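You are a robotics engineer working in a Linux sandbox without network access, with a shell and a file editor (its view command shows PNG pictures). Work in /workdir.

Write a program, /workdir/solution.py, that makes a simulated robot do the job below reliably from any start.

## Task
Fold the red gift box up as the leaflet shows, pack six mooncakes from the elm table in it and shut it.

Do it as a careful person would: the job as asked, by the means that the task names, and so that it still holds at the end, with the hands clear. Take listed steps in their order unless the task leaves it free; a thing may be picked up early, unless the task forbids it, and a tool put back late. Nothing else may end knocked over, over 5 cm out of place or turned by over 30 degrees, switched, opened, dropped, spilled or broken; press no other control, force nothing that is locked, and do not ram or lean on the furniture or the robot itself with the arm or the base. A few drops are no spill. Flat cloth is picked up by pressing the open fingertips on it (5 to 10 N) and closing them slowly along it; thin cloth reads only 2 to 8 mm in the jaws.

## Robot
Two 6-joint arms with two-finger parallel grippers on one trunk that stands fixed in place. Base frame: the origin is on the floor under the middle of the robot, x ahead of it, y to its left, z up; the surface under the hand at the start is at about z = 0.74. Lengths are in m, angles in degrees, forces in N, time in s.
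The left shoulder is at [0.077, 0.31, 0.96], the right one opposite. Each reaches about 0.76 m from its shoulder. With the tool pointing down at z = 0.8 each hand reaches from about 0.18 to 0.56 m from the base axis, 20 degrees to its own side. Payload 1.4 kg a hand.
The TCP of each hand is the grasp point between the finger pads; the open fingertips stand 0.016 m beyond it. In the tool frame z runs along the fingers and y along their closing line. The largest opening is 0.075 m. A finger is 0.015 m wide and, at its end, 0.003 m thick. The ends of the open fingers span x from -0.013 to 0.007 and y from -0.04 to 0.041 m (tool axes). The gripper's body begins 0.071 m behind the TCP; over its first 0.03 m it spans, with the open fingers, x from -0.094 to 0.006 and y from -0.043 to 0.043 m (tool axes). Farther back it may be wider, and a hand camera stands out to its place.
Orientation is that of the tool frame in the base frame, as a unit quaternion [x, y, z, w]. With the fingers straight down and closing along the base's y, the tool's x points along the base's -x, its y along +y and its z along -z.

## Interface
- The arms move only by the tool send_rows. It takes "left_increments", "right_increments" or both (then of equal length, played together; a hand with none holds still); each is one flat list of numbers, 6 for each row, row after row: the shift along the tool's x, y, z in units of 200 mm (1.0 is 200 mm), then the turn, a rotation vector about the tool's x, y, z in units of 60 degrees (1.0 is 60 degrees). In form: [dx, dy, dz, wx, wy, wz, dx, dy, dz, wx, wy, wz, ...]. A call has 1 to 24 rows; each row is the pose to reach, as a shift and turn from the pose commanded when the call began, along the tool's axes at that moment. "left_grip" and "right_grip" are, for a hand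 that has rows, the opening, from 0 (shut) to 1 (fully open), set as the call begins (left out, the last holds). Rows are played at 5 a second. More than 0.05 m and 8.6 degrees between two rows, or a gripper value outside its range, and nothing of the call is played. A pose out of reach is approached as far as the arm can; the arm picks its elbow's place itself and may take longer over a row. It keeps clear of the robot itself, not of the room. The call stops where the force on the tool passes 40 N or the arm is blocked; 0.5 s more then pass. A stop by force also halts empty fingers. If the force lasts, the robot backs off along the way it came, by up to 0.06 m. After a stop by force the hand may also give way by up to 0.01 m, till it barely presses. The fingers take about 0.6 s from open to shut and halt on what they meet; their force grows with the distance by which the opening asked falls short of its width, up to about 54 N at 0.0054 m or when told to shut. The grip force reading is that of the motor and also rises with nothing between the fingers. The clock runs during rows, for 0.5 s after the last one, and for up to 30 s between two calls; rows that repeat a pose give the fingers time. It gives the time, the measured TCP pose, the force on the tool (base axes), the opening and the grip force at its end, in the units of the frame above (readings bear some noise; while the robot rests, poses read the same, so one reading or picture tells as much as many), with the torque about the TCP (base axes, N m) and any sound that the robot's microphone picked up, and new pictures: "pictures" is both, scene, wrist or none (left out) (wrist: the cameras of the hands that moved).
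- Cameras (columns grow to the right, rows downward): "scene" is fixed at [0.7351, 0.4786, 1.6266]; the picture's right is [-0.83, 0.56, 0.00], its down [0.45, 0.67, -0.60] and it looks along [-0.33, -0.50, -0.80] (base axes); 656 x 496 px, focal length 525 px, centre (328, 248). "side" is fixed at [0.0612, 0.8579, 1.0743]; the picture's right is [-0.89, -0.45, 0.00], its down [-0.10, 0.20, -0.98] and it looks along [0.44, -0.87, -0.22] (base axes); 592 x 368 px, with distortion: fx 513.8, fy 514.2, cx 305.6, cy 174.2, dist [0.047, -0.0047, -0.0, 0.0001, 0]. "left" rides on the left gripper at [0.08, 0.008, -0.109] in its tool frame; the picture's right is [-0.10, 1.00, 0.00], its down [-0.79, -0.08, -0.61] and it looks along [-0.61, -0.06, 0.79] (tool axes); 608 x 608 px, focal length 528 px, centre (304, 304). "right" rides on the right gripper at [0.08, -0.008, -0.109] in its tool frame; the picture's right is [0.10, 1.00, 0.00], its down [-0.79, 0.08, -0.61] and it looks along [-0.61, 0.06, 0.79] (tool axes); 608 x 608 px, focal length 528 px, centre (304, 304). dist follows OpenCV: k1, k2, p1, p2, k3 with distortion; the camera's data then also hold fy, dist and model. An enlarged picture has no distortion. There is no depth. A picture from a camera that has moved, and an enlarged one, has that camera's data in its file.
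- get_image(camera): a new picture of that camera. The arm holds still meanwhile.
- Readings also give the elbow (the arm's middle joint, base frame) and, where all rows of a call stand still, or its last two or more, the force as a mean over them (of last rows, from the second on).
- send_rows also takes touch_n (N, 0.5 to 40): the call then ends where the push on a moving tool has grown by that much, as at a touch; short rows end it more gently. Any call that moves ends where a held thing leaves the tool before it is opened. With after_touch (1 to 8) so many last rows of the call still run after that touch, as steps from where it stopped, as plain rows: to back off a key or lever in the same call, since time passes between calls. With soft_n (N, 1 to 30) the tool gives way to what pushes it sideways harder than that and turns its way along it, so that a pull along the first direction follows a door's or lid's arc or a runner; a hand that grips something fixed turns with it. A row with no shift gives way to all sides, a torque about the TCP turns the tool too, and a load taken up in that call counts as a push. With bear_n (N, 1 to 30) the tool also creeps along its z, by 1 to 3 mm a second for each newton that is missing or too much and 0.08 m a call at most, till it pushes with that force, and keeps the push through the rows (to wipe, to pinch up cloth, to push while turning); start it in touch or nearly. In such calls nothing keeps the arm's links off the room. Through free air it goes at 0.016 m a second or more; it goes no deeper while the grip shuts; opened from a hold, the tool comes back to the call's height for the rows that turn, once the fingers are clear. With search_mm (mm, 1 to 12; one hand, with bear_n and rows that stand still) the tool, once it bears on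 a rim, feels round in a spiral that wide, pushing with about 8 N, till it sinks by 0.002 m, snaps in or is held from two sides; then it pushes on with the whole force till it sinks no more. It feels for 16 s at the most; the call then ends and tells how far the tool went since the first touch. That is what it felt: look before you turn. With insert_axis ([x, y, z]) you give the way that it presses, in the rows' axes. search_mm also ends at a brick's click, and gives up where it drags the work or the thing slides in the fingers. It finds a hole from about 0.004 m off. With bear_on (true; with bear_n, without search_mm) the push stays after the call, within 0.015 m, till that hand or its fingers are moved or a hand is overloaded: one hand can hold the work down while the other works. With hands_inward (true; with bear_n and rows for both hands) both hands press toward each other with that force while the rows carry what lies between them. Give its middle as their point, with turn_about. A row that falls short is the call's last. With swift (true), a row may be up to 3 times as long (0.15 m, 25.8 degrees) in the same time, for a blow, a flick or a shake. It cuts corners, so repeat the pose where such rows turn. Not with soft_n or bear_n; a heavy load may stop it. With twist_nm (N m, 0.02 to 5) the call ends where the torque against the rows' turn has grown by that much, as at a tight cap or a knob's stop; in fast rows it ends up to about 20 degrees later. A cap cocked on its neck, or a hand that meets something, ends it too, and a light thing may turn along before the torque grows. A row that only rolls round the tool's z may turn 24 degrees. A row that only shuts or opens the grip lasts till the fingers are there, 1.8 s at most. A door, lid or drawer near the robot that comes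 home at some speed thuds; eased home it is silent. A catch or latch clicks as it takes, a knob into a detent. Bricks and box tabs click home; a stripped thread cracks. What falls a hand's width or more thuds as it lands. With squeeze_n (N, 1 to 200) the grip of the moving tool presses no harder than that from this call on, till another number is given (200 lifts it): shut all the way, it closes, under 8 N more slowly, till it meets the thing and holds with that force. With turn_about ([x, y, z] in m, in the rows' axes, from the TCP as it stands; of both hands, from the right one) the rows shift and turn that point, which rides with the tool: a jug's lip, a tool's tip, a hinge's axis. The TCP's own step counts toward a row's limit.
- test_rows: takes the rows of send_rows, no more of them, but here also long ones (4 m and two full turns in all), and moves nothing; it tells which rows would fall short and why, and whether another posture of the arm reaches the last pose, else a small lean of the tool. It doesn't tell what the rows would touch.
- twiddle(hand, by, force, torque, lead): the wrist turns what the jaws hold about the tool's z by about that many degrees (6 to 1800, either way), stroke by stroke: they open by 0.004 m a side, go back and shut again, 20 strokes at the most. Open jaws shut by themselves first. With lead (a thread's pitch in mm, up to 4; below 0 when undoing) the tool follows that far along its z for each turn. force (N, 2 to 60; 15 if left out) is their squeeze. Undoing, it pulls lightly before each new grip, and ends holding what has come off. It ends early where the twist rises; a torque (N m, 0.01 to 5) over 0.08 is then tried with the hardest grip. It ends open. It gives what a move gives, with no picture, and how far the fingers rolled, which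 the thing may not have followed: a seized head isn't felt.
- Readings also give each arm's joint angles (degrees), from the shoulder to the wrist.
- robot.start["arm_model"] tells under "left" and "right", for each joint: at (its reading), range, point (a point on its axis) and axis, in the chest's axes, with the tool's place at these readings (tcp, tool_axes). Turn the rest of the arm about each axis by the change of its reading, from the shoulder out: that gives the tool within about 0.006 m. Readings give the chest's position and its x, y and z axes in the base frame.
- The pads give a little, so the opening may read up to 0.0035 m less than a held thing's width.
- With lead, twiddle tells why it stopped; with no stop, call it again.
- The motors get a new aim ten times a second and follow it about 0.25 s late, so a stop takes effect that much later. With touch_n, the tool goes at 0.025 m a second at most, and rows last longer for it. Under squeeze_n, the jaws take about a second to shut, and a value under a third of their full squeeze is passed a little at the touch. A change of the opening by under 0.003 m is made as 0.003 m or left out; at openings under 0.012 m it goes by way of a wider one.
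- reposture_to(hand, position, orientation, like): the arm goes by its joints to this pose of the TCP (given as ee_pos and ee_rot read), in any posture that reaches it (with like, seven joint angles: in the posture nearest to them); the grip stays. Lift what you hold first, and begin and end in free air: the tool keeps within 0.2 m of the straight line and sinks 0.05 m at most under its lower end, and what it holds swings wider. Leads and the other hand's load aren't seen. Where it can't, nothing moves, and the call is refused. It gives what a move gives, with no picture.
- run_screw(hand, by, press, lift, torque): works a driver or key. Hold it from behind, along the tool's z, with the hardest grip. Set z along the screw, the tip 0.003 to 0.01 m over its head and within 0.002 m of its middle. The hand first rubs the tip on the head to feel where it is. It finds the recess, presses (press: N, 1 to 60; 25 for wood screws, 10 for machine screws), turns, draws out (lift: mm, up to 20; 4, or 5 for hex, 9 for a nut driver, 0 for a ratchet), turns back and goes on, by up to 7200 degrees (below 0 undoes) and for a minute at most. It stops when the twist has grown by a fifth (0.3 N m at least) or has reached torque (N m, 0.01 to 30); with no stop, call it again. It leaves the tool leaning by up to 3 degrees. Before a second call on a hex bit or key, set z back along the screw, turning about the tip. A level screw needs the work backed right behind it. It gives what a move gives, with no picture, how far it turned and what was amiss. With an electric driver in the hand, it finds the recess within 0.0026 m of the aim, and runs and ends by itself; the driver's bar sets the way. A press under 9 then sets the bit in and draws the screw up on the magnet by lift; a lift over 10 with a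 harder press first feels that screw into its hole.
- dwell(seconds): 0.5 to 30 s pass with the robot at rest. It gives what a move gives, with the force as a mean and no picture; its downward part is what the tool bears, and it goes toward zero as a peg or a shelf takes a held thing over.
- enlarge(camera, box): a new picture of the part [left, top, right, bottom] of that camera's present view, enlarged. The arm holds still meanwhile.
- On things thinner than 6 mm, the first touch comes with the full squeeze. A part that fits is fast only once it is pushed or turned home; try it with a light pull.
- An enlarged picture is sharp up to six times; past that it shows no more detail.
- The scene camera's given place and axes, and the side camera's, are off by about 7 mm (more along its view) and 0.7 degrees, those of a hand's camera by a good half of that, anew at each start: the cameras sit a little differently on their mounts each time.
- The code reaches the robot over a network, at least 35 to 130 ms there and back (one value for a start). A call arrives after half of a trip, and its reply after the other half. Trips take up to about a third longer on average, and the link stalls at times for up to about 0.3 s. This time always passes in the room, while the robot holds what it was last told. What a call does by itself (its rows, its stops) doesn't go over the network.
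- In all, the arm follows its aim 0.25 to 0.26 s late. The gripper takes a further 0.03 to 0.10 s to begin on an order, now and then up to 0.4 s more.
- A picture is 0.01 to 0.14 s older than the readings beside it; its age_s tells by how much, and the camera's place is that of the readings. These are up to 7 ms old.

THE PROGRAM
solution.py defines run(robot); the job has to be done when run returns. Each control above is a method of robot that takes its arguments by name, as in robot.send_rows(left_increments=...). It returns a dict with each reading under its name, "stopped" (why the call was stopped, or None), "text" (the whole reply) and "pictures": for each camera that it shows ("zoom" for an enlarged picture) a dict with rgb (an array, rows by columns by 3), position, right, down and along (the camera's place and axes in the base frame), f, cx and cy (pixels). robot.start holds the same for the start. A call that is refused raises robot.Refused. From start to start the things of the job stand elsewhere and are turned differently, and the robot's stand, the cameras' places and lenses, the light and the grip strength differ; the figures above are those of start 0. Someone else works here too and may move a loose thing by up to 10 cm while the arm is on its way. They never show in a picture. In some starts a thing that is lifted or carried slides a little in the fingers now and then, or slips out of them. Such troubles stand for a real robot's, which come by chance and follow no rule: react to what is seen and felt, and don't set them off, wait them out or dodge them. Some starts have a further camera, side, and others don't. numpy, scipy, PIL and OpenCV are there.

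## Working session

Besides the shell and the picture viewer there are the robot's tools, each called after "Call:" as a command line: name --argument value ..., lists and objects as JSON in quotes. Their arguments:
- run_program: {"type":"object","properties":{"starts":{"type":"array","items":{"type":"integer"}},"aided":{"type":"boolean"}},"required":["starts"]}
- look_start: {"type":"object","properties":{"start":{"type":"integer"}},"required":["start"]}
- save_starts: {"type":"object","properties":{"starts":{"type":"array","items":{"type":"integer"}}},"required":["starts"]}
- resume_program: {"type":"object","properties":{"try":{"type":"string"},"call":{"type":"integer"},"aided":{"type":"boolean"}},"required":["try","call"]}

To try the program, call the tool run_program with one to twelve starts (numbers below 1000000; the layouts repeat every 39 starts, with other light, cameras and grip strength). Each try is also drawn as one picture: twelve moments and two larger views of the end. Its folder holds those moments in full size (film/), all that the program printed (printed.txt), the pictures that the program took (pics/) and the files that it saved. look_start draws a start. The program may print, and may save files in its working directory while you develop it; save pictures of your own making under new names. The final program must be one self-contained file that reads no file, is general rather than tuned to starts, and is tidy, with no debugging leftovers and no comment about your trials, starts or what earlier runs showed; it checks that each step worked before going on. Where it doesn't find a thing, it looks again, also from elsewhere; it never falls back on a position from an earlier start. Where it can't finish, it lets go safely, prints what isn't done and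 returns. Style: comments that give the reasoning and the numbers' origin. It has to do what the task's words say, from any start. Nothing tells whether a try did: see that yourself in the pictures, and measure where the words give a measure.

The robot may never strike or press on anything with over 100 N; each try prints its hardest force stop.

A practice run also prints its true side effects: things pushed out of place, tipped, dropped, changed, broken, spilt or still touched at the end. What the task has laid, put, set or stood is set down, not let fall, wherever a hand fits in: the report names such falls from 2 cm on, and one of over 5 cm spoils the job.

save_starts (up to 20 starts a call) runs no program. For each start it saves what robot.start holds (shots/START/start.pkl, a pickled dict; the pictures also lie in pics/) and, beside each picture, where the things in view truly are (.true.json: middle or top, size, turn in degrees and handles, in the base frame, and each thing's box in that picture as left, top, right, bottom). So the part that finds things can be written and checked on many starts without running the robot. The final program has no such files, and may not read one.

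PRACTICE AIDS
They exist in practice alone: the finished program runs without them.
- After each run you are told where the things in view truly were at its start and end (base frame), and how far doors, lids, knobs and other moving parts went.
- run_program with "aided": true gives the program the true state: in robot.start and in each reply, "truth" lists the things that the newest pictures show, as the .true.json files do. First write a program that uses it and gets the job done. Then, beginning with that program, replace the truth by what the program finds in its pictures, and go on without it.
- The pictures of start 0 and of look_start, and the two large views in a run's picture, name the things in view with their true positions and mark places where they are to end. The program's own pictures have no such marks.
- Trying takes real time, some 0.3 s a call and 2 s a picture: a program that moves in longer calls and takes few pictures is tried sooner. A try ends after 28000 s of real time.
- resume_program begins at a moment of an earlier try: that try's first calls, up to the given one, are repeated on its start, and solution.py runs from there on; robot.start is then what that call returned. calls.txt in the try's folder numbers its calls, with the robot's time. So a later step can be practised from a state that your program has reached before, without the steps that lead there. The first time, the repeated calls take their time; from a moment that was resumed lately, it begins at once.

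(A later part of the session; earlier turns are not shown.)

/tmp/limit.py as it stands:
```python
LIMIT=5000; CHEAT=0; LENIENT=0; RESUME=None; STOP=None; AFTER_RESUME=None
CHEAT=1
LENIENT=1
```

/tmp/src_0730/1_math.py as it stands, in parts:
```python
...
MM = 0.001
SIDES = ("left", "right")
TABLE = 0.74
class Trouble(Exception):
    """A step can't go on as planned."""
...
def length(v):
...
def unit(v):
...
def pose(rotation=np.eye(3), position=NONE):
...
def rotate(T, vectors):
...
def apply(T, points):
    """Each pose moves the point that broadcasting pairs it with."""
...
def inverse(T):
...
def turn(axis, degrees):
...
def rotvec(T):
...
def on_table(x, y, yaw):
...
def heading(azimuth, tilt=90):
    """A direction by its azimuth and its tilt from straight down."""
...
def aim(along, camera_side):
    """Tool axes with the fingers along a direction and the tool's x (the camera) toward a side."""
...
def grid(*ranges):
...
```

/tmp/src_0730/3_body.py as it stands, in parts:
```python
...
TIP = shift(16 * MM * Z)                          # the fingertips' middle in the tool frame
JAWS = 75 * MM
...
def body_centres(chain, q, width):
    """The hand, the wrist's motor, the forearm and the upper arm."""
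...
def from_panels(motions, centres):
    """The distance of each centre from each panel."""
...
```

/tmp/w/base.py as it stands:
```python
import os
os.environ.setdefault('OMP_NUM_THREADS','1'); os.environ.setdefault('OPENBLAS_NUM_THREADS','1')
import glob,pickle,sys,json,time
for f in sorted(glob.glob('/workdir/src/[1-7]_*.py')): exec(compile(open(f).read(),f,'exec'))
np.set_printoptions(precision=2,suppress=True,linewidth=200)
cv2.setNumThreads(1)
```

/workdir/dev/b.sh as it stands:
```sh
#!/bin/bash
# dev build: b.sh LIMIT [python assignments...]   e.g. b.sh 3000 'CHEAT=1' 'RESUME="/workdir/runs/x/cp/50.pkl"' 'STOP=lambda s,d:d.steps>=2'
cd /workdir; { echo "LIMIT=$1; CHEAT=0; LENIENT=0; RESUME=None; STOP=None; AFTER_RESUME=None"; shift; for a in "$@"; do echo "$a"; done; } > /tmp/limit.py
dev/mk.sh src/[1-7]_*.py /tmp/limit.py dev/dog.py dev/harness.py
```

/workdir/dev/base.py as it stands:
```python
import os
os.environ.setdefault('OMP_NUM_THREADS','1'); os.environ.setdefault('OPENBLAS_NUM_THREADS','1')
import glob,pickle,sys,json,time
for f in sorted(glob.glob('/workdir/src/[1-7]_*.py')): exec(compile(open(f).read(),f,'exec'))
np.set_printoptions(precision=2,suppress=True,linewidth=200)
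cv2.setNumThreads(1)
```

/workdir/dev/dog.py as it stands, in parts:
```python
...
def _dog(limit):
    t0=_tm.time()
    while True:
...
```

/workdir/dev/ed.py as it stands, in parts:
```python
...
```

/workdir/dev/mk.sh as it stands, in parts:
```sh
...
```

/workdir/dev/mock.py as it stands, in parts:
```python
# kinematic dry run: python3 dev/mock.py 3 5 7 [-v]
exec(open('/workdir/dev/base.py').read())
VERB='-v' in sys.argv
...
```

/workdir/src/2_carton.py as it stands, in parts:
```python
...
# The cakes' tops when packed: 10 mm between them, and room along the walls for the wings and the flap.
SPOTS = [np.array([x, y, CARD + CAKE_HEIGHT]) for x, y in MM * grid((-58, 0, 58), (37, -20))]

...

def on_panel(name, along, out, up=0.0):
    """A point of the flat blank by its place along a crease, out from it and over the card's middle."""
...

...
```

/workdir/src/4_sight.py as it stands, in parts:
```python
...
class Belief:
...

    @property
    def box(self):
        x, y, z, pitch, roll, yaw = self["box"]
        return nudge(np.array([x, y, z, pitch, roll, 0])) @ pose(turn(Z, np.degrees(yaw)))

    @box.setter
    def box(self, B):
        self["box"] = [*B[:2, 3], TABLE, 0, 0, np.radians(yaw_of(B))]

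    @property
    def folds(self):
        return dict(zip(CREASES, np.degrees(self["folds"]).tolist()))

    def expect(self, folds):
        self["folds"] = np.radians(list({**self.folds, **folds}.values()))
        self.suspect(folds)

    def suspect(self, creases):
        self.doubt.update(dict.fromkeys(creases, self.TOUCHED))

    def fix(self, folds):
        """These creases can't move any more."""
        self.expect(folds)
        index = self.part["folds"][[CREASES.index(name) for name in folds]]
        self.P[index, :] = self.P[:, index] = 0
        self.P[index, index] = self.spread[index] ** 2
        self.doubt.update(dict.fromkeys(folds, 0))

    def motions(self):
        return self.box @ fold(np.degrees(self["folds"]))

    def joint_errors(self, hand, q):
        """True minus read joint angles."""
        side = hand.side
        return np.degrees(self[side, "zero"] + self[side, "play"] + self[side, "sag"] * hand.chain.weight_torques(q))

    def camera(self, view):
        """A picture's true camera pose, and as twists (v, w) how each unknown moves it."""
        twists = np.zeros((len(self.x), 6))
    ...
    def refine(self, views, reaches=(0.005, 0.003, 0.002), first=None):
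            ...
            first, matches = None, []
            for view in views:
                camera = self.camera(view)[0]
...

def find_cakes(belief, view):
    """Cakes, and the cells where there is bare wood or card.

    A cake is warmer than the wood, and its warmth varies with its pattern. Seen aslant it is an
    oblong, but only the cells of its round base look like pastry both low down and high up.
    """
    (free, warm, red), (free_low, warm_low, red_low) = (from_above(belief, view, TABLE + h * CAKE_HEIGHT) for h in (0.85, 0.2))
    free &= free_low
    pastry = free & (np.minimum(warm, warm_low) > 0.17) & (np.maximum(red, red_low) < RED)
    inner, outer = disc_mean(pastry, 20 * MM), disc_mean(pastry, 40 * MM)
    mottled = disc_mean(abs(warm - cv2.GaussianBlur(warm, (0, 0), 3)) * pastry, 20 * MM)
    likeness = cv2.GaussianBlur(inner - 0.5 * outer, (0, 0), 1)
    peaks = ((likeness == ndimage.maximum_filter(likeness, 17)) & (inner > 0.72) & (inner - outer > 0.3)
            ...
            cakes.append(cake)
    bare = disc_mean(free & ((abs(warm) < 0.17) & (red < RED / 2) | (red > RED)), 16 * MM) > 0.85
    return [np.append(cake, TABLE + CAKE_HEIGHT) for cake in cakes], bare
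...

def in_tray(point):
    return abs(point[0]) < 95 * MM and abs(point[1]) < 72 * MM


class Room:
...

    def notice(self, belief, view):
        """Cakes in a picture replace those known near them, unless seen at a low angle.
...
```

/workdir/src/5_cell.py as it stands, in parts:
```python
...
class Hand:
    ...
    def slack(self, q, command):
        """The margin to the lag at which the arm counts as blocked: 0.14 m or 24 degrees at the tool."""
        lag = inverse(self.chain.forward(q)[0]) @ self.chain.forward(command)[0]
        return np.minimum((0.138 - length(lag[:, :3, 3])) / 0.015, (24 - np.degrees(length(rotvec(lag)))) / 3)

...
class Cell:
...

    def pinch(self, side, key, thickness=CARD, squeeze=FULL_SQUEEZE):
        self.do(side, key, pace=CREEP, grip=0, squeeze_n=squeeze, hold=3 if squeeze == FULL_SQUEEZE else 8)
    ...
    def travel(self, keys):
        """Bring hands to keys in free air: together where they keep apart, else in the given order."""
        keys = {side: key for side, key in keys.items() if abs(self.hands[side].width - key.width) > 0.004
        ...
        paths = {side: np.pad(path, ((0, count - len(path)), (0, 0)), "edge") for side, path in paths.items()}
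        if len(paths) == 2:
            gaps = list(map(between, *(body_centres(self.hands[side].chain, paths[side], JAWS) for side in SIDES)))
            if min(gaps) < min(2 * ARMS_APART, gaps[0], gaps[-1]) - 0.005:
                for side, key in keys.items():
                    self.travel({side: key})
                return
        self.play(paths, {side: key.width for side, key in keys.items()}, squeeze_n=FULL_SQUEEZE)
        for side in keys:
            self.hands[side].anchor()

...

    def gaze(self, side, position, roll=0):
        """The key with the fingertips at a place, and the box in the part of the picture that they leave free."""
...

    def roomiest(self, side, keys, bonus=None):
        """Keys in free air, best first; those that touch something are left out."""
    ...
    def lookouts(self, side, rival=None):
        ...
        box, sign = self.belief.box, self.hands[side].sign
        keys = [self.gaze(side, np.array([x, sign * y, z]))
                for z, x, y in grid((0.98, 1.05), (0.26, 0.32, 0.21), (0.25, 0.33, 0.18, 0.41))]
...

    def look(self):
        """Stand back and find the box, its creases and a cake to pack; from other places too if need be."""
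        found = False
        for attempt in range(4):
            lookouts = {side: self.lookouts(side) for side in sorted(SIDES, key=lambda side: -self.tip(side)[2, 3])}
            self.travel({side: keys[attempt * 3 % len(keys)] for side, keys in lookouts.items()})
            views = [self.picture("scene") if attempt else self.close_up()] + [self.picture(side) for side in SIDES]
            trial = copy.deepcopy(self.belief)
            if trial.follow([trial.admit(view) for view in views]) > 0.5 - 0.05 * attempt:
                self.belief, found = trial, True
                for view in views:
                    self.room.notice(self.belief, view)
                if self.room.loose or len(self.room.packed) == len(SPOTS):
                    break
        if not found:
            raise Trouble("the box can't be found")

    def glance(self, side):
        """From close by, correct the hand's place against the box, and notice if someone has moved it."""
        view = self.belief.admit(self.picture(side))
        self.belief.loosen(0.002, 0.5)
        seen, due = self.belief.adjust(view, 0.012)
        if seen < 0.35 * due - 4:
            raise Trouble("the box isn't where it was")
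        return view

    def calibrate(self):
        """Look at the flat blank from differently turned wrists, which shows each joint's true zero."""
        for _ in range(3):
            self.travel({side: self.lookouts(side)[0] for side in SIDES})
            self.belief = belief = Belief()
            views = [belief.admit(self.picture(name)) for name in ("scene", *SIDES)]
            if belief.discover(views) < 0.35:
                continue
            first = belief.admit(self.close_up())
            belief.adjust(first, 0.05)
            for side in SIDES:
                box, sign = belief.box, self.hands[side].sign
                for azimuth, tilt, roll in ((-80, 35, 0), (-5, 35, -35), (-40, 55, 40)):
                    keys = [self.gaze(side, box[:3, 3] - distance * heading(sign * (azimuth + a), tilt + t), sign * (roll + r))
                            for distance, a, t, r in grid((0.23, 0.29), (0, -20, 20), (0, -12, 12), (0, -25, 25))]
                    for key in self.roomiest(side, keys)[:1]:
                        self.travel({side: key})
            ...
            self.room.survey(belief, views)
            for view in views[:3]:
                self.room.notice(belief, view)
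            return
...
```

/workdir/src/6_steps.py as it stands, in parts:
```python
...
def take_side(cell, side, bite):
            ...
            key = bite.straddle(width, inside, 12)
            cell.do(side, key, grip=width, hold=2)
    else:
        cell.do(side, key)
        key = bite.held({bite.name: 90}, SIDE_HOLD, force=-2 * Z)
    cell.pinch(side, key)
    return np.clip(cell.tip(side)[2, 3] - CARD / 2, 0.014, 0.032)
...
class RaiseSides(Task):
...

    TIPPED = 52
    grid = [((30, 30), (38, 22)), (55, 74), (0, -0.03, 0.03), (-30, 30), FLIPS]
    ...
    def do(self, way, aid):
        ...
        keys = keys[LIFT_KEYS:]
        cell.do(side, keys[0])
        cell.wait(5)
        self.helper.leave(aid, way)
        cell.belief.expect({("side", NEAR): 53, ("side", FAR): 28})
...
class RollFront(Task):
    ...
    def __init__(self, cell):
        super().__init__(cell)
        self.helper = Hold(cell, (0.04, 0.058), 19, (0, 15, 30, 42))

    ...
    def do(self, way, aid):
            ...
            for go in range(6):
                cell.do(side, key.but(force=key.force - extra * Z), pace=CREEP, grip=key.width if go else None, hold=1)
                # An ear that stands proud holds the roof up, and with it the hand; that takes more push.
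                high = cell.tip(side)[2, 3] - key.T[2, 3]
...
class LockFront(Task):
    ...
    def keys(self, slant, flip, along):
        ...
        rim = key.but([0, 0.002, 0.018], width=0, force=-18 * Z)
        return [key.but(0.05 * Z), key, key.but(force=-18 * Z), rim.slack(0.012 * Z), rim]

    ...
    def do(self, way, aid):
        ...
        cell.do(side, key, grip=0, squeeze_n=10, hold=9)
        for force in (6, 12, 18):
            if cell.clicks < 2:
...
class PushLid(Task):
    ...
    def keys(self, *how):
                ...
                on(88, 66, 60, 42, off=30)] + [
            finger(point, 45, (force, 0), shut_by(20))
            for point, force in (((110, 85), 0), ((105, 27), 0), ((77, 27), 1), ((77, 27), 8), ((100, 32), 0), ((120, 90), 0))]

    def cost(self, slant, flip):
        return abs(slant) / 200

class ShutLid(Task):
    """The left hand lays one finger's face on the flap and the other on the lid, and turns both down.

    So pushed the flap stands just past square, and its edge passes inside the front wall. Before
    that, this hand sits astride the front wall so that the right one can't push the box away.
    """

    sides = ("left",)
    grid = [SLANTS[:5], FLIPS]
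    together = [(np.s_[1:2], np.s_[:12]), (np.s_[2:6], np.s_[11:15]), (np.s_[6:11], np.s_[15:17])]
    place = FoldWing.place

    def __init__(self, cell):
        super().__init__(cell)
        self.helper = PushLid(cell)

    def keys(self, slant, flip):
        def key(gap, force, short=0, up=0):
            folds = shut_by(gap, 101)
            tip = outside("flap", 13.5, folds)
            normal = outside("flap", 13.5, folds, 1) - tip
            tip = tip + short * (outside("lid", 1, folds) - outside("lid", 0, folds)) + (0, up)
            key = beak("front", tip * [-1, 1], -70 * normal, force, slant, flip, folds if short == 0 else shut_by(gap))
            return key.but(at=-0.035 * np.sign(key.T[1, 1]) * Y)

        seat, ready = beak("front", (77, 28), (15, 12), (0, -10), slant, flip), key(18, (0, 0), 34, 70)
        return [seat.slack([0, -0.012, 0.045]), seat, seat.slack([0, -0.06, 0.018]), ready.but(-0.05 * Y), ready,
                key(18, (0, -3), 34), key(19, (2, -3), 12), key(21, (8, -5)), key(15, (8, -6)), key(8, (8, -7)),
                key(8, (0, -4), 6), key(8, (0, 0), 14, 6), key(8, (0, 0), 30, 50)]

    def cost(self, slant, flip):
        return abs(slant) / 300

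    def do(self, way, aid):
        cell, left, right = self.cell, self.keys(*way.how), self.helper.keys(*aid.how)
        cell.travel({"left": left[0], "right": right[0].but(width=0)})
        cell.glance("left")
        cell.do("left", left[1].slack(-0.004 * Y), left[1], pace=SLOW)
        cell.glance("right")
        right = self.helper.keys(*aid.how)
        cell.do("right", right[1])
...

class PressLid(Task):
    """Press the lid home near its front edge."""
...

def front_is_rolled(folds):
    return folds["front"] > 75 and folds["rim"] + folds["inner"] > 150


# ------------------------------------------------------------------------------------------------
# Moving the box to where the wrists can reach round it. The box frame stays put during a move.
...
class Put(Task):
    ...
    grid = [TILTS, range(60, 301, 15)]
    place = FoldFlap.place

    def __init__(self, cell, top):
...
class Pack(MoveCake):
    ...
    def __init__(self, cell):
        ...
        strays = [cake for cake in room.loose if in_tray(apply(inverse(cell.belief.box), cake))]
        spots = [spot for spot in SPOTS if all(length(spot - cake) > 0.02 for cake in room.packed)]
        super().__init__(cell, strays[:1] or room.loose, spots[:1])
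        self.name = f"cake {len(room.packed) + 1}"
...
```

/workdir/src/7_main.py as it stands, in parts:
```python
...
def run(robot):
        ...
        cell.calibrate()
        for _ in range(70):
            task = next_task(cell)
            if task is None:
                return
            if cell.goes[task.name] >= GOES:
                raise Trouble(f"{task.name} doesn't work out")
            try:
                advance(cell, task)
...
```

```bash
cd /workdir; cp -r src /tmp/src_0830; cat > /tmp/e1.py <<'EOF'
import sys; sys.path.insert(0,'/workdir/dev')
from ed import *
# spots
sub(2,'grid((-58, 0, 58), (37, -20))','grid((-58, 0, 58), (34, -23))')
# cakes in the tray
between(4,'def find_cakes(belief, view):','    inner, outer = disc_mean','''def find_cakes(belief, view):
    """Cakes, and the cells where there is bare wood or card.

    A cake is warmer than the wood, and its warmth varies with its pattern. Seen aslant it is an
    oblong, but only the cells of its round base look like pastry both low down and high up. In the
    tray's shade warmth tells little, but there all that isn't red is cake.
    """
    (free, warm, red), (free_low, warm_low, red_low) = (from_above(belief, view, TABLE + h * CAKE_HEIGHT) for h in (0.85, 0.2))
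    free &= free_low
    tray = in_tray((CELLS - belief.box[:2, 3]) @ belief.box[:2, :2])
    pastry = free & (tray | (np.minimum(warm, warm_low) > 0.17)) & (np.maximum(red, red_low) < RED)
''')
sub(4,'free & ((abs(warm) < 0.17) & (red < RED / 2) | (red > RED))','free & (~tray & (abs(warm) < 0.17) & (red < RED / 2) | (red > RED))')
sub(4,'''def in_tray(point):
    return abs(point[0]) < 95 * MM and abs(point[1]) < 72 * MM
''','''def in_tray(points):
    return (abs(points[..., 0]) < 95 * MM) & (abs(points[..., 1]) < 72 * MM)
''')
between(4,'    def notice(self, belief, view):',None,'''    @property
    def missing(self):
        return len(self.loose) + len(self.packed) < len(SPOTS)

    def free_spots(self):
        return [spot for spot in SPOTS if all(length(spot - cake) > 0.02 for cake in self.packed)]

    def notice(self, belief, view):
        """Cakes in a picture replace those known near them, unless seen at a low angle.

        A known cake is gone where its place is in plain sight and bare. What seems to lie behind
        a panel is the print on it.
        """
        (found, bare), eye, box = find_cakes(belief, view), belief.camera(view)[0][:3, 3], belief.box

        def from_sight(cake):
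            return from_panels(belief.motions(), cake + np.outer(np.arange(0, 0.25, 0.006), unit(eye - cake))).min()

        def gone(cake):
            return bare[cell_of(cake)] and from_sight(cake) > 0.016

        def steep(cake):
            return unit(eye - cake)[2] > 0.55

        found = [cake for cake in found if cake[0] > self.edge + 0.015 and self.end < cake[1] < 0.42
                 and from_sight(cake) > 0.002 and (steep(cake) or not in_tray(apply(inverse(box), cake)))]
        self.packed = [cake for cake in self.packed if not gone(apply(box, cake))]
        known, self.loose = [cake for cake in self.loose if not gone(cake)], []
        for cake in list(filter(steep, found)) + known + found:
            if length(self.all_cakes(box) - cake).min(initial=1) > 44 * MM:
                spots = [spot for spot in self.free_spots() if length(apply(box, spot) - cake) < 12 * MM]
                if spots and front_is_rolled(belief.folds):
                    self.packed += spots
                else:
                    self.loose.append(cake)
        if not self.free_spots():
            self.loose = []
''')
sub(6,'''def front_is_rolled(folds):
    return folds["front"] > 75 and folds["rim"] + folds["inner"] > 150


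''','')
sub(2,'''def on_panel(name''','''def front_is_rolled(folds):
    return folds["front"] > 75 and folds["rim"] + folds["inner"] > 150


def on_panel(name''')
sub(6,'''        spots = [spot for spot in SPOTS if all(length(spot - cake) > 0.02 for cake in room.packed)]
        super().__init__(cell, strays[:1] or room.loose, spots[:1])''','''        super().__init__(cell, strays[:1] or room.loose, room.free_spots()[:1])''')
# lag
sub(5,'''0.14 m or 24 degrees at the tool."""''','''0.125 m or 20.5 degrees at the tool."""''')
sub(5,'np.minimum((0.138 - length(lag[:, :3, 3])) / 0.015, (24 - np.degrees(length(rotvec(lag)))) / 3)','np.minimum((0.125 - length(lag[:, :3, 3])) / 0.015, (20.5 - np.degrees(length(rotvec(lag)))) / 3)')
sub(6,'Hold(cell, (0.04, 0.058), 19,','Hold(cell, (0.04, 0.058), 16,')
# shut
sub(5,'''    def pinch(self, side''','''    def shut(self, side, width):
        """Work the jaws alone: a call that moves the hand too is stopped when card slides between them."""
        self.play({side: np.tile(self.hands[side].command, (2, 1))}, {side: width})

    def pinch(self, side''')
sub(6,'''            cell.do(side, key, grip=width, hold=2)
    else:''','''            cell.do(side, key)
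            cell.shut(side, width)
    else:''')
sub(6,'''                cell.do(side, key.but(force=key.force - extra * Z), pace=CREEP, grip=key.width if go else None, hold=1)
''','''                cell.do(side, key.but(force=key.force - extra * Z), pace=CREEP, hold=1)
                if go:
                    cell.shut(side, key.width)
''')
# lock
sub(6,'key.but(force=-18 * Z), rim.slack','key.but(force=-21 * Z), rim.slack')
sub(6,'for force in (6, 12, 18):','for force in (6, 12, 18, 23):')
# travel
between(5,'        if len(paths) == 2:','        self.play(paths, {side: key.width','''        if len(paths) == 2:
            a, b = (body_centres(self.hands[side].chain, path, JAWS) for side, path in paths.items())
            gaps = list(map(between, a, b))
            if min(gaps) < min(2 * ARMS_APART, gaps[0], gaps[-1]) - 0.005:
                swap = min(between(a, b[0]), between(a[-1], b)) < min(between(a[0], b), between(a, b[-1]), ARMS_APART)
                for side in list(keys)[::-1 if swap else 1]:
                    self.travel({side: keys[side]})
                return
''')
sub(5,'together where they keep apart, else in the given order.','together where they keep apart, else one after the other.')
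# gaze, look
between(5,'    def gaze(self, side','    def roomiest(self','''    def gaze(self, side, position, target, roll=0):
        """The key with the fingertips at a place, and a target in the part of the picture that they leave free."""
        mount = inverse(TIP) @ self.mounts[side]
        own, eye = aim(rotate(mount, [0, -0.33, 1]), rotate(mount, Y)), position
        for _ in range(3):
            T = pose(aim(target - eye, Z) @ turn(Z, roll) @ own.T, position)
            eye = apply(T, mount[:3, 3])
        return Key(inverse(self.belief.box) @ T, JAWS)

''')
sub(5,'keys = [self.gaze(side, np.array([x, sign * y, z]))','keys = [self.gaze(side, np.array([x, sign * y, z]), apply(box, 0.04 * Y))')
between(5,'    def look(self):','    def glance(self','''    def look(self):
        """Stand back and find the box, its creases and the cakes; from other places too if need be."""
        for attempt in range(5):
            lookouts = {side: self.lookouts(side) for side in sorted(SIDES, key=lambda side: -self.tip(side)[2, 3])}
            try:
                self.travel({side: keys[attempt * 3 % len(keys)] for side, keys in lookouts.items()})
            except Trouble:
                self.back_off()
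                continue
            views = [self.picture("scene") if attempt else self.close_up()] + [self.picture(side) for side in SIDES]
            trial = copy.deepcopy(self.belief)
            if trial.follow([trial.admit(view) for view in views]) > 0.5 - 0.04 * attempt:
                self.belief = trial
                # Once the lid has been pushed over them, the cakes are out of sight and out of reach.
                for view in views if not self.goes["ShutLid"] else ():
                    self.room.notice(trial, view)
                return
        raise Trouble("the box can't be found")

    def seek_cakes(self):
        """While a cake is missing, look at the table part by part; an arm at its lookout hides what is below it."""
        room = self.room
        room.notice(self.belief, self.picture("scene"))
        for x, side in itertools.product((room.edge + 0.09, 0.56), SIDES[::-1]):
            if not room.missing:
                break
            sign = self.hands[side].sign
            target = np.array([x, sign * 0.28, TABLE])
            keys = self.roomiest(side, [self.gaze(side, target - 0.27 * heading(sign * azimuth, tilt), target, sign * roll)
                                        for azimuth, tilt, roll in grid((0, 30, 60, 90, 120), (35, 20), (0, 45, 90))])
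            if keys:
                self.travel({other(side): self.lookouts(other(side))[0], side: keys[5 * self.goes["search"] % len(keys)]})
                for camera in (side, "scene"):
                    room.notice(self.belief, self.belief.admit(self.picture(camera)))
        self.goes["search"] += 1

''')
sub(5,'''                    keys = [self.gaze(side, box[:3, 3] - distance * heading(sign * (azimuth + a), tilt + t), sign * (roll + r))
''','''                    keys = [self.gaze(side, box[:3, 3] - distance * heading(sign * (azimuth + a), tilt + t),
                                      apply(box, 0.04 * Y), sign * (roll + r))
''')
sub(5,'''            for view in views[:3]:
                self.room.notice(belief, view)''','''            for view in views[::-1]:
                self.room.notice(belief, view)''')
sub(7,'''        for _ in range(70):
            task = next_task(cell)
''','''        for _ in range(70):
            # A cake that isn't known could be swept off the table by the box.
            if cell.room.missing and (cell.goes["search"] < 4 or not cell.room.loose):
                with contextlib.suppress(Trouble):
                    cell.seek_cakes()
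            task = next_task(cell)
''')
EOF
python3 /tmp/e1.py; grep -n "def admit" -A16 src/4_sight.py; grep -n "def heading" -A6 src/1_math.py; grep -n "def aim" -A8 src/1_math.py
```

```text
238:    def admit(self, view):
239-        """Mask the arms out of a new picture. A hand's camera has moved, so its play is new."""
240-        if view.hand:
241-            self.renew((view.hand.side, "play"), 0)
242-        camera = self.camera(view)[0]
243-        for hand in view.hands:
244-            centres = body_centres(hand.chain, hand.q + self.joint_errors(hand, hand.q), hand.width)
245-            centres = apply(nudge(self[hand.side, "base"]), centres)
246-            if hand is view.hand:
247-                count = 2 * len(FINGER)
248-                view.mask(camera, centres[:count], RADII[:count] + 4 * MM)
249-                view.free[int(view.project(view.mount, [0.012, 0, -0.045])[1]):] = 0  # the palm
250-            else:
251-                view.mask(camera, centres, RADII + 14 * MM)
252-        return view
253-
254-    def solve(self, measure, prior, rounds):
120:def heading(azimuth, tilt=90):
121-    """A direction by its azimuth and its tilt from straight down."""
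122-    a, t = np.radians([azimuth, tilt])
123-    return np.array([np.cos(a) * np.sin(t), np.sin(a) * np.sin(t), -np.cos(t)])
124-
125-
126-def aim(along, camera_side):
126:def aim(along, camera_side):
127-    """Tool axes with the fingers along a direction and the tool's x (the camera) toward a side."""
128-    z = unit(along)
129-    x = unit(camera_side - z * np.dot(camera_side, z))
130-    return np.column_stack([x, cross(z, x), z])
131-
132-
133-def angle_about(a, b, axis):
134-    return np.degrees(np.arctan2(cross(a, b) @ axis, (a * b).sum(-1) - (a @ axis) * (b @ axis)))
```

```bash
cd /workdir; cat > /tmp/e2.py <<'EOF'
import sys; sys.path.insert(0,'/workdir/dev')
from ed import *
sub(5,'for view in views[::-1]:','for view in views:')
sub(5,'''        room = self.room
        room.notice(self.belief, self.picture("scene"))
''','''        room, choice = self.room, 5 * self.goes["search"]
        self.goes["search"] += 1
''')
sub(5,'keys[5 * self.goes["search"] % len(keys)]','keys[choice % len(keys)]')
sub(5,'''                    room.notice(self.belief, self.belief.admit(self.picture(camera)))
        self.goes["search"] += 1
''','''                    room.notice(self.belief, self.belief.admit(self.picture(camera)))
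''')
between(6,'class ShutLid(Task):','class PressLid(Task):','''class ShutLid(Task):
    """The left hand lays one finger's face on the flap and the other's tip on the lid, and turns both down.

    So pushed the flap stands well past square, and its edge passes inside the front wall. Before
    that, this hand sits astride the front wall so that the right one can't push the box away.
    """

    sides = ("left",)
    grid = [SLANTS[:5], FLIPS]
    together = [(np.s_[1:2], np.s_[:12]), (np.s_[2:6], np.s_[11:15]), (np.s_[6:11], np.s_[15:17])]
    place = FoldWing.place
    TUCKED, SPAN = 108, 70

    def __init__(self, cell):
        super().__init__(cell)
        self.helper = PushLid(cell)

    def keys(self, slant, flip):
        def key(gap, force, short=0, up=0):
            folds, cover = shut_by(gap, self.TUCKED), self.SPAN * np.sin(np.radians(self.TUCKED - 90)) - CARD / 2 / MM
            tip = outside("flap", cover, folds)
            normal = outside("flap", cover, folds, 1) - tip
            tip = tip + short * (outside("lid", 1, folds) - outside("lid", 0, folds)) + (0, up)
            key = beak("front", tip * [-1, 1], -self.SPAN * normal, force, slant, flip,
                       folds if short < 10 else shut_by(gap))
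            return key.but(at=key.width / 2 * np.sign(key.T[1, 1]) * Y)

        seat, ready = beak("front", (77, 28), (15, 12), (0, -10), slant, flip), key(18, (0, 0), 36, 65)
        return [seat.slack([0, -0.012, 0.045]), seat, seat.slack([0, -0.06, 0.02]), ready.but(-0.05 * Y), ready,
                key(18, (0, -3), 36), key(19, (2, -3), 14), key(22, (7, -4)), key(15, (7, -4.5)), key(7, (7, -4.5)),
                key(7, (0, -3), 4), key(7, (0, 0), 9, 14), key(8, (0, 0), 30, 55)]

    def cost(self, slant, flip):
        return abs(slant) / 300

    def do(self, way, aid):
        cell, left = self.cell, self.keys(*way.how)
        cell.travel({"left": left[0], "right": self.helper.keys(*aid.how)[0].but(width=0)})
        cell.glance("left")
        right = self.helper.keys(*aid.how)
        cell.do("left", left[1].slack(-0.004 * Y), left[1], pace=SLOW)
        cell.do("right", right[1])
        for part in (right[2:7], right[7:12]):
            cell.both({"right": part, "left": [left[1].but(force=left[1].force - key.force * Y) for key in part]},
                      (0.012, 6, 6))
            cell.wait(4)
        cell.belief.expect({"back": 90, "lid": 58})
        cell.do("left", left[1].slack(), left[1].slack(back=0.012), *left[2:4])
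        cell.do("left", left[4], grip=left[4].width)
        cell.hands["left"].anchor()
        cell.do("left", left[5], pace=SLOW)
        cell.do("right", *right[12:15])
        cell.hands["right"].anchor()
        cell.do("right", right[15])
        cell.both({"left": left[6:7], "right": right[15:16]}, self.PACE)
        for extra in (0, 2, 4):
            for key in left[7:10]:
                cell.both({"left": [key.but(force=key.force + extra * Y)],
                           "right": [right[16].but(force=right[16].force - extra * Y)]}, self.PACE, hold=1)
            # If the flap has landed on the rim, it holds the hand some 12 mm too high.
            if cell.tip("left")[2, 3] < key.T[2, 3] + 0.006:
                break
        cell.belief.expect({"back": 86, "lid": 88, "flap": 89})
        cell.both({"left": left[10:11], "right": right[15:16]}, self.PACE, hold=1)
        cell.both({"left": left[11:], "right": right[17:]}, STEADY)


''')
sub(6,'''    TUCKED, SPAN = 108, 70
''','''    TUCKED, SPAN, PACE = 108, 70, (0.008, 6, 6)
''')
sub(6,'    TIPPED = 52','    TIPPED = 57')
sub(6,'''        cell.do(side, keys[0])
        cell.wait(5)
        self.helper.leave(aid, way)''','''        cell.do(side, keys[0])
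        cell.wait(7)
        self.helper.leave(aid, way)''')
EOF
python3 /tmp/e2.py
(python3 dev/mock.py 3 -v; python3 dev/mock.py 21 1 ) 2>&1 | cut -c1-200
```

```text
== 3 box [0.36, -0.035] 192.0 edge 0.15 end -0.54 leaflet x 0.52 6 cakes
  Drag                    0.94 left (-0.05, 0, 5, 135, 0) 1.03 ((0.16, 0, 5, 135, 0), np.float64(0.94)) t=3 cpu=2.8 -> [ 0.36 -0.02] 152
  RaiseSides              0.58 left ((30, 30), 74, 0.03, -30, 1) 0.58 ((0.045, 5, 30, 90), np.float64(1.02)) t=18 cpu=3.1 
  ('side', 1)             0.89 right (0.045, 35, -1) 0.89 None t=71 cpu=3.3 
  ('side', -1)            0.93 left (0, 35, -1) 0.93 None t=96 cpu=3.4 
  Carry                   1.02 right (('side', 1), 0, 0, -1) 1.02 None t=128 cpu=4.7 -> [ 0.39 -0.03] 180
  ('back ear', 1)         0.85 right (147, 0, 1, 34) 0.85 ((-0.135, 0, 150, 0), np.float64(1.05)) t=141 cpu=4.9 
  ('back ear', -1)        1.02 right (147, 0, 1, 0) 1.02 ((-0.135, 0, 240, 0), np.float64(1.05)) t=174 cpu=5.0 
  ('front ear', 1)        0.82 left (147, 12, -1, 34) 0.82 ((0.19, 0, 180, 0), np.float64(1.05)) t=210 cpu=5.2 
  ('front ear', -1)       0.99 left (147, 12, -1, 0) 0.99 ((0.19, 0, 180, 0), np.float64(1.05)) t=245 cpu=5.4 
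  CreaseRim               0.93 left (12, 0, 30, -1) 1.02 ((0.04, 30, 270, 0), np.float64(0.93)) t=278 cpu=5.6 
  RollFront               0.62 left (0, -1) 1.04 ((0.058, 42, 270, 0), np.float64(0.89)) t=331 cpu=5.8 
  LockFront               1.04 left (0, -1, 0) 1.04 None t=385 cpu=5.9 
  LiftLid                 0.60 right (22, 0, -30, 1) 0.84 ((0.02, 30, 60, 0), np.float64(0.6)) t=415 cpu=6.1 
  Carry                   1.04 left ('front', 0, 0, -1) 1.04 None t=456 cpu=8.9 -> [0.39 0.03] 156
  ('wing', -1)            0.45 right (65, 1, 0, 0) 0.45 ((0, -1, 0), np.float64(1.04)) t=470 cpu=9.1 
  Carry                   1.04 left ('front', 0, 0, -1) 1.04 None t=502 cpu=11.3 -> [0.42 0.06] 164
  ('wing', 1)             0.49 right (45, -1, 50, -10) 0.49 ((0, -1, 0), np.float64(1.04)) t=516 cpu=11.5 
  flap                    0.54 right (20, -0.04, -35, 1) 0.54 ((0, -1, 0), np.float64(1.04)) t=548 cpu=11.7 
  cake 1                  1.02 left (18, 210) 1.05 ((18, 150), np.float64(1.02)) t=579 cpu=14.0 (array([0.53, 0.18]), array([0.47, 0.01]), 'high 0.064')
  cake 2                  0.83 left (8, 135) 1.03 ((8, 60), np.float64(0.83)) t=598 cpu=16.4 (array([0.35, 0.2 ]), array([0.48, 0.07]), 'high 0.064')
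  cake 3                  0.86 left (18, 75) 0.86 ((18, 195), np.float64(1.06)) t=615 cpu=19.1 (array([0.27, 0.19]), array([0.41, 0.03]), 'high 0.064')
  cake 4                  0.72 right (18, 210) 1.04 ((18, 225), np.float64(1.02)) t=637 cpu=22.0 (array([ 0.48, -0.38]), array([0.43, 0.08]), 'high 0.110')
  cake 5                  0.67 right (8, 135) 0.73 ((8, 210), np.float64(1.03)) t=659 cpu=24.8 (array([ 0.27, -0.36]), array([0.35, 0.04]), 'high 0.110')
  cake 6                  0.76 right (18, 105) 1.04 ((18, 225), np.float64(0.76)) t=684 cpu=27.7 (array([ 0.4 , -0.41]), array([0.37, 0.1 ]), 'high 0.110')
  ShutLid                 0.51 left (35, -1) 0.91 ((0, 1), np.float64(1.02)) t=711 cpu=28.4 
  PressLid                1.04 left (0, 90) 1.04 None t=759 cpu=28.5 
   Drag RaiseSides sN sF Carry beN beF feN feF CreaseRim RollFront LockFront LiftLid Carry wF:0.4 Carry wN flap c1 c2 c3 c4 c5 c6 ShutLid PressLid
   sim 773 s, 325 calls, 118 pics, cpu 29
== 21 box [0.465, 0.026] 207.0 edge 0.28 end -0.46 leaflet x 0.68 6 cakes
   RaiseSides sN sF beN Carry beF feN feF CreaseRim RollFront LockFront LiftLid Carry wF:0.4 Carry wN Carry flap c1 c2 c3 c4 c5 c6 ShutLid:0.4 PressLid
   sim 775 s, 328 calls, 118 pics, cpu 22
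== 1 box [0.494, 0.066] 203.0 edge 0.31 end -0.43 leaflet x 0.78 6 cakes
   RaiseSides Carry sN sF beN MoveCake Carry beF feN feF CreaseRim RollFront LockFront LiftLid Carry wF:0.4 Carry wN Carry flap c1 c2 c3 c4 c5 MoveCake c6 ShutLid:0.4 PressLid
   sim 809 s, 351 calls, 128 pics, cpu 25
```

```bash
cd /workdir; cat > /tmp/t5.py <<'EOF'
exec(open('/tmp/t2.py').read())
c=prepack(21); c.room.loose=[]; c.room.packed=list(SPOTS); c.look()
for place in ((0.42,0.06,156),(0.42,0.06,172),(0.42,0.03,180),(0.39,0.03,164),(0.45,0.0,172),(0.42,0.06,140)):
    box=on_table(*place); t=ShutLid(c); s,w,a=t.plan(box)
    print(place,'%.2f'%s,w.how,'%.2f'%w.score,a.how,'%.2f'%a.score,[round(between(w.swept[o],a.swept[i])*1000) for o,i in t.together])
    if place[2]==172:
        print([[round(between(w.swept[i],a.swept[j])*1000) for j in (6,7,8,9,10,11,12,15,16)] for i in (1,2,3,4,5,7,9)])
for k in t.keys(0,1): print((k.T[:3,3]*1000).round(),(apply(k.T,k.at)*1000).round(),k.T[:3,2].round(2),k.force)
EOF
python3 /tmp/t5.py 2>&1 | cut -c1-400
```

```text
box [0.465, 0.026] 207.0 edge 0.28 end -0.46 leaflet x 0.68 6 cakes
(0.42, 0.06, 156) 0.20 (20, -1) 0.98 (0, 1) 0.20 [81, 25, 15]
(0.42, 0.06, 172) 0.42 (35, -1) 0.90 (0, 1) 1.03 [78, 25, 17]
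[[107, 177, 174, 111, 89, 78, 107, 128, 105], [168, 230, 221, 157, 136, 131, 155, 190, 165], [146, 180, 141, 101, 91, 92, 106, 173, 143], [107, 132, 94, 54, 50, 47, 62, 124, 105], [70, 116, 82, 39, 28, 25, 43, 96, 67], [20, 48, 19, -10, -13, -13, -4, 38, 19], [22, 73, 48, 14, -1, 0, 14, 38, 21]]
(0.42, 0.03, 180) 0.22 (35, -1) 0.72 (-20, 1) 0.34 [77, 24, 9]
(0.39, 0.03, 164) 0.48 (35, -1) 0.90 (0, 1) 0.48 [79, 25, 22]
(0.45, 0.0, 172) 0.11 (35, -1) 0.91 (-35, 1) 0.46 [76, 24, 5]
[[101, 174, 171, 106, 86, 76, 104, 125, 98], [160, 228, 219, 153, 134, 128, 152, 187, 158], [139, 178, 138, 100, 90, 84, 104, 167, 136], [102, 130, 92, 55, 43, 38, 57, 123, 98], [63, 114, 80, 34, 27, 24, 41, 94, 59], [6, 43, 14, -8, -12, -23, -12, 26, 5], [13, 68, 42, 9, -1, -14, 15, 33, 12]]
(0.42, 0.06, 140) -0.77 (20, -1) 0.96 (20, 1) -0.77 [81, 24, 9]
[  0. -82.  79.] [  0. -82.  79.] [ 0.    0.62 -0.78] [0. 0. 0.]
[  0. -70.  34.] [  0. -70.  34.] [ 0.    0.62 -0.78] [  0.   0. -10.]
[   0. -130.   54.] [   0. -130.   54.] [ 0.    0.62 -0.78] [0. 0. 0.]
[   0. -106.  141.] [  0. -71. 141.] [ 0.  0. -1.] [0. 0. 0.]
[  0. -56. 141.] [  0. -21. 141.] [ 0.  0. -1.] [0. 0. 0.]
[  0. -56.  76.] [  0. -21.  76.] [ 0.  0. -1.] [ 0.  0. -3.]
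[  0. -35.  71.] [ 0.  0. 70.] [ 0.   -0.02 -1.  ] [ 0.  2. -3.]
[  0. -20.  71.] [ 0. 15. 69.] [ 0.   -0.07 -1.  ] [ 0.  7. -4.]
[  0. -23.  60.] [ 0. 12. 61.] [ 0.    0.05 -1.  ] [ 0.   7.  -4.5]
[  0. -24.  46.] [ 0. 10. 52.] [ 0.    0.19 -0.98] [ 0.   7.  -4.5]
[  0. -28.  46.] [ 0.  6. 53.] [ 0.    0.19 -0.98] [ 0.  0. -3.]
[  0. -33.  61.] [ 0.  1. 67.] [ 0.    0.19 -0.98] [0. 0. 0.]
[  0. -54. 107.] [  0. -20. 113.] [ 0.    0.17 -0.98] [0. 0. 0.]
```

```bash
cd /workdir; grep -h "ShutLid" -A3 runs/095_start*/out.txt | grep -i "other arm" | head; python3 - <<'EOF'
import sys; sys.path.insert(0,'/workdir/dev')
from ed import *
sub(6,'''    grid = [SLANTS[:5], FLIPS]

    def keys(self, *how):
        def finger(point''','''    grid = [(45, 54, 62), SLANTS[:5], FLIPS]

    def keys(self, lean, *how):
        def finger(point''')
sub(6,'finger(point, 45, (force, 0), shut_by(20))','finger(point, lean, (force, 0), shut_by(20))')
sub(6,'''((100, 32), 0), ((120, 90), 0))]

    def cost(self, slant, flip):''','''((100, 32), 0), ((120, 90), 0))]

    def cost(self, lean, slant, flip):''')
EOF
python3 /tmp/t5.py 2>&1 | cut -c1-400 | grep "^("
```

```text
(0.42, 0.06, 156) 0.20 (20, -1) 0.98 (45, 0, 1) 0.20 [81, 25, 15]
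(0.42, 0.06, 172) 0.54 (35, -1) 0.90 (62, 0, 1) 1.03 [78, 25, 22]
(0.42, 0.03, 180) 0.40 (0, -1) 0.96 (62, -35, 1) 0.55 [77, 26, 16]
(0.39, 0.03, 164) 0.48 (20, -1) 0.97 (62, 0, 1) 0.48 [80, 26, 22]
(0.45, 0.0, 172) 0.22 (35, -1) 0.91 (62, -35, 1) 0.44 [76, 24, 9]
(0.42, 0.06, 140) -0.77 (20, -1) 0.96 (45, 20, 1) -0.77 [81, 24, 9]
```

```bash
cd /workdir; python3 - <<'EOF'
import sys; sys.path.insert(0,'/workdir/dev')
from ed import *
sub(6,'grid = [(45, 54, 62), SLANTS[:5], FLIPS]','grid = [(45, 55), SLANTS[:5], FLIPS]')
sub(6,'''    def cost(self, lean, slant, flip):
        return abs(slant) / 200
''','''    def cost(self, lean, slant, flip):
        return abs(slant) / 200
''')
sub(6,'''    place = FoldWing.place
    TUCKED''','''    place = FoldFlap.place
    TUCKED''')
EOF
grep -n "ShutLid\|look@4[4-9]" runs/095_start42/out.txt | cut -c1-220 | head; ls runs/095_start42/cp | sort -n | tr '\n' ' '; dev/b.sh 900 'RESUME=("095_start42",450)'
```

```text
60:  look@450 t=880 v3 0.7s B(0.417,0.058,171) fr89 ri85 in94 ba11 li16 fl70 sN89 sF90 feN90 feF90 beN87 beF82 wN85 wF86 | err(8,2,-0.3) ri-5  cakes 0+6
61:ShutLid@450 0.32 left (35, -1) (0, 1)  [real 1193 cpu 63]
64:  look@476 t=939 v3 1.2s B(0.420,0.062,170) fr89 ri85 in94 ba82 li46 fl70 sN89 sF90 feN90 feF90 beN89 beF89 wN85 wF86 | err(7,1,-0.5) ri-5 STALE? ba=51 VISION FAIL cakes 1+6
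65:ShutLid@476 0.41 left (35, -1) (20, 1)  [real 1306 cpu 69]
67:  look@488 t=962 v3 1.2s B(0.421,0.067,172) fr89 ri91 in88 ba82 li44 fl70 sN89 sF89 feN90 feF90 beN89 beF89 wN85 wF86 | err(7,1,-0.5) ri-11 STALE? ba=47 VISION FAIL cakes 0+6
68:ShutLid@488 0.38 left (35, -1) (20, 1)  [real 1338 cpu 74]
70:  look@498 t=982 v3 1.3s B(0.423,0.073,173) fr89 ri91 in88 ba82 li43 fl70 sN89 sF89 feN90 feF90 beN89 beF89 wN85 wF86 | err(7,1,-0.1) ri-11 STALE? ba=45 VISION FAIL cakes 0+6
71:ShutLid@498 0.32 left (35, -1) (20, 1)  [real 1363 cpu 80]
74:ShutLid@523 0.26 left (35, -1) (0, 1)  [real 1461 cpu 86]
20.pkl 29.pkl 56.pkl 69.pkl 86.pkl 99.pkl 115.pkl 131.pkl 147.pkl 163.pkl 192.pkl 226.pkl 244.pkl 267.pkl 278.pkl 296.pkl 307.pkl 325.pkl 336.pkl 354.pkl 367.pkl 377.pkl 390.pkl 403.pkl 418.pkl 436.pkl 450.pkl 476.pkl 488.pkl 498.pkl 523.pkl 535.pkl 
```

Call:
resume_program --try "095_start42" --call 450 --aided true

```text
start 42: the program crashed; ended at 880 s after 0 calls; force stops 0; side effects: none; picture: runs/096_start42/film.png
truly, at the start (base frame, m): red gift box middle [0.36, -0.035, 0.741], turned -168.0 degrees; mooncake middle [0.397, -0.413, 0.753], turned 9.0 degrees; red gift box inside top [0.361, -0.036, 0.743], turned -168.0 degrees; mooncake middle [0.271, -0.362, 0.753], turned -62.0 degrees; mooncake middle [0.478, -0.385, 0.753], turned 19.0 degrees; mooncake middle [0.269, 0.192, 0.753], turned -98.0 degrees; mooncake middle [0.347, 0.198, 0.753], turned -50.0 degrees; mooncake middle [0.532, 0.181, 0.753], turned -4.0 degrees; red gift box wall top middle [0.336, 0.081, 0.741], turned to -0.0 degrees (shut 90.0, open 0.0); red gift box front wall middle [0.341, 0.058, 0.741], turned to -0.0 degrees (shut 90.0, open 0.0);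 red gift box inner wall middle [0.331, 0.104, 0.741], turned to 0.0 degrees (shut 90.0, open 0.0); red gift box right front ear middle [0.226, 0.036, 0.741], turned to 0.0 degrees (shut 90.0, open 0.0); red gift box left front ear middle [0.455, 0.084, 0.741], turned to 0.0 degrees (shut 90.0, open 0.0); red gift box right side middle [0.246, -0.059, 0.741], turned to 0.0 degrees (shut 90.0, open 0.0); red gift box left side middle [0.475, -0.011, 0.741], turned to 0.0 degrees (shut 90.0, open 0.0); red gift box right back ear middle [0.265, -0.151, 0.741], turned to 0.0 degrees (shut 90.0, open 0.0)
truly, at the end (base frame, m): red gift box middle [0.425, 0.058, 0.741], turned 171.0 degrees; mooncake middle [0.479, 0.01, 0.756], turned -33.0 degrees; red gift box inside top [0.425, 0.056, 0.743], turned 171.0 degrees; mooncake middle [0.488, 0.062, 0.756], turned -24.0 degrees; mooncake middle [0.423, 0.022, 0.756], turned -173.0 degrees; mooncake middle [0.426, 0.077, 0.756], turned 72.0 degrees; mooncake middle [0.366, 0.033, 0.756], turned 144.0 degrees; mooncake middle [0.374, 0.087, 0.756], turned 138.0 degrees; red gift box lid flap middle [0.387, -0.175, 0.828], turned to 70.0 degrees (shut 90.0, open 0.0); red gift box right lid wing middle [0.305, -0.097, 0.796], turned to 84.9 degrees (shut 90.0, open 0.0); red gift box right front ear middle [0.366, 0.139, 0.762], turned to 89.5 degrees (shut 90.0, open 0.0); green lead middle [0.293, 0.395, 0.742]; red gift box lid middle [0.397, -0.116, 0.781], turned to 15.5 degrees (shut 90.0, open 0.0); red gift box wall top middle [0.436, 0.128, 0.783], turned to 84.8 degrees (shut 90.0, open 0.0); red gift box right side middle [0.329, 0.073, 0.762], turned to 89.0 degrees (shut 90.0, open 0.0); yellow lead middle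 [0.373, 0.395, 0.742]
truly, parts that move: red gift box wall top turns from 90 (shut) to 0 (open) degrees: -0 at the start, -0.1 to 108.4 on the way, 84.8 at the end; red gift box front wall turns from 90 (shut) to 0 (open) degrees: -0 at the start, -4.9 to 90.6 on the way, 89.3 at the end; red gift box inner wall turns from 90 (shut) to 0 (open) degrees: 0 at the start, -0.2 to 110.4 on the way, 94.1 at the end; red gift box right front ear turns from 90 (shut) to 0 (open) degrees: 0 at the start, -19.7 to 147.1 on the way, 89.5 at the end; red gift box left front ear turns from 90 (shut) to 0 (open) degrees: 0 at the start, -35.8 to 145.1 on the way, 89.5 at the end; red gift box right side turns from 90 (shut) to 0 (open) degrees: 0 at the start, 0 to 144.7 on the way, 89 at the end; red gift box left side turns from 90 (shut) to 0 (open) degrees: 0 at the start, 0 to 149.9 on the way, 89.9 at the end; red gift box right back ear turns from 90 (shut) to 0 (open) degrees: 0 at the start, -20.1 to 146.6 on the way, 86.8 at the end
```

```bash
cd /workdir; cat runs/096_start42/out.txt | tail -12 | cut -c1-200; tail -5 runs/096_start42/printed.txt
```

```text
(no output)
```

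```bash
cd /workdir; ls -la runs/096_start42 | head -20; cat runs/096_start42/printed.txt | head; cat dev/dog.py; cat dev/mk.sh; cat /tmp/limit.py; python3 -c "
import os; os.makedirs('/tmp/w',exist_ok=True); os.chdir('/tmp/w')
exec(open('/workdir/solution.py').read()); print('ok')" 2>&1 | tail -5
```

```text
total 1432
drwxr-xr-x   4 agent agent    4096 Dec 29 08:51 .
drwxr-xr-x 142 agent agent    4096 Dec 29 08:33 ..
-rw-r--r--   1 agent agent       0 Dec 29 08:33 calls.log
-rw-r--r--   1 agent agent    9607 Jan  1  1970 calls.txt
-rw-r--r--   1 agent agent     834 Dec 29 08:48 dog.txt
drwxr-xr-x   2 agent agent    4096 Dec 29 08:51 film
-rw-r--r--   1 agent agent 1290427 Jan  1  1970 film.png
-rw-r--r--   1 agent agent       0 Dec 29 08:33 out.txt
drwxr-xr-x   2 agent agent    4096 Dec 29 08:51 pics
-rw-r--r--   1 agent agent       0 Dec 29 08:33 printed.txt
-rw-r--r--   1 agent agent  135271 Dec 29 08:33 solution.py
import threading as _th, time as _tm, os as _os, sys as _sys, faulthandler as _fh
def _dog(limit):
    t0=_tm.time()
    while True:
        _tm.sleep(5)
        if _tm.time()-t0>limit or _tm.process_time()>max(120,limit/6):
            with open('dog.txt','w') as f: _fh.dump_traceback(f)
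            _os._exit(1)
_th.Thread(target=_dog,args=(LIMIT,),daemon=True).start()
#!/bin/bash
# usage: mk.sh file... ; concatenates into solution.py
cd /workdir; cat "$@" > solution.py; python3 -c "import ast;ast.parse(open('solution.py').read())"
LIMIT=900; CHEAT=0; LENIENT=0; RESUME=None; STOP=None; AFTER_RESUME=None
RESUME=("095_start42",450)
ok
```

```bash
cd /workdir; dev/b.sh 2600 'RESUME=("095_start42",450)'
```

```text
(no output)
```

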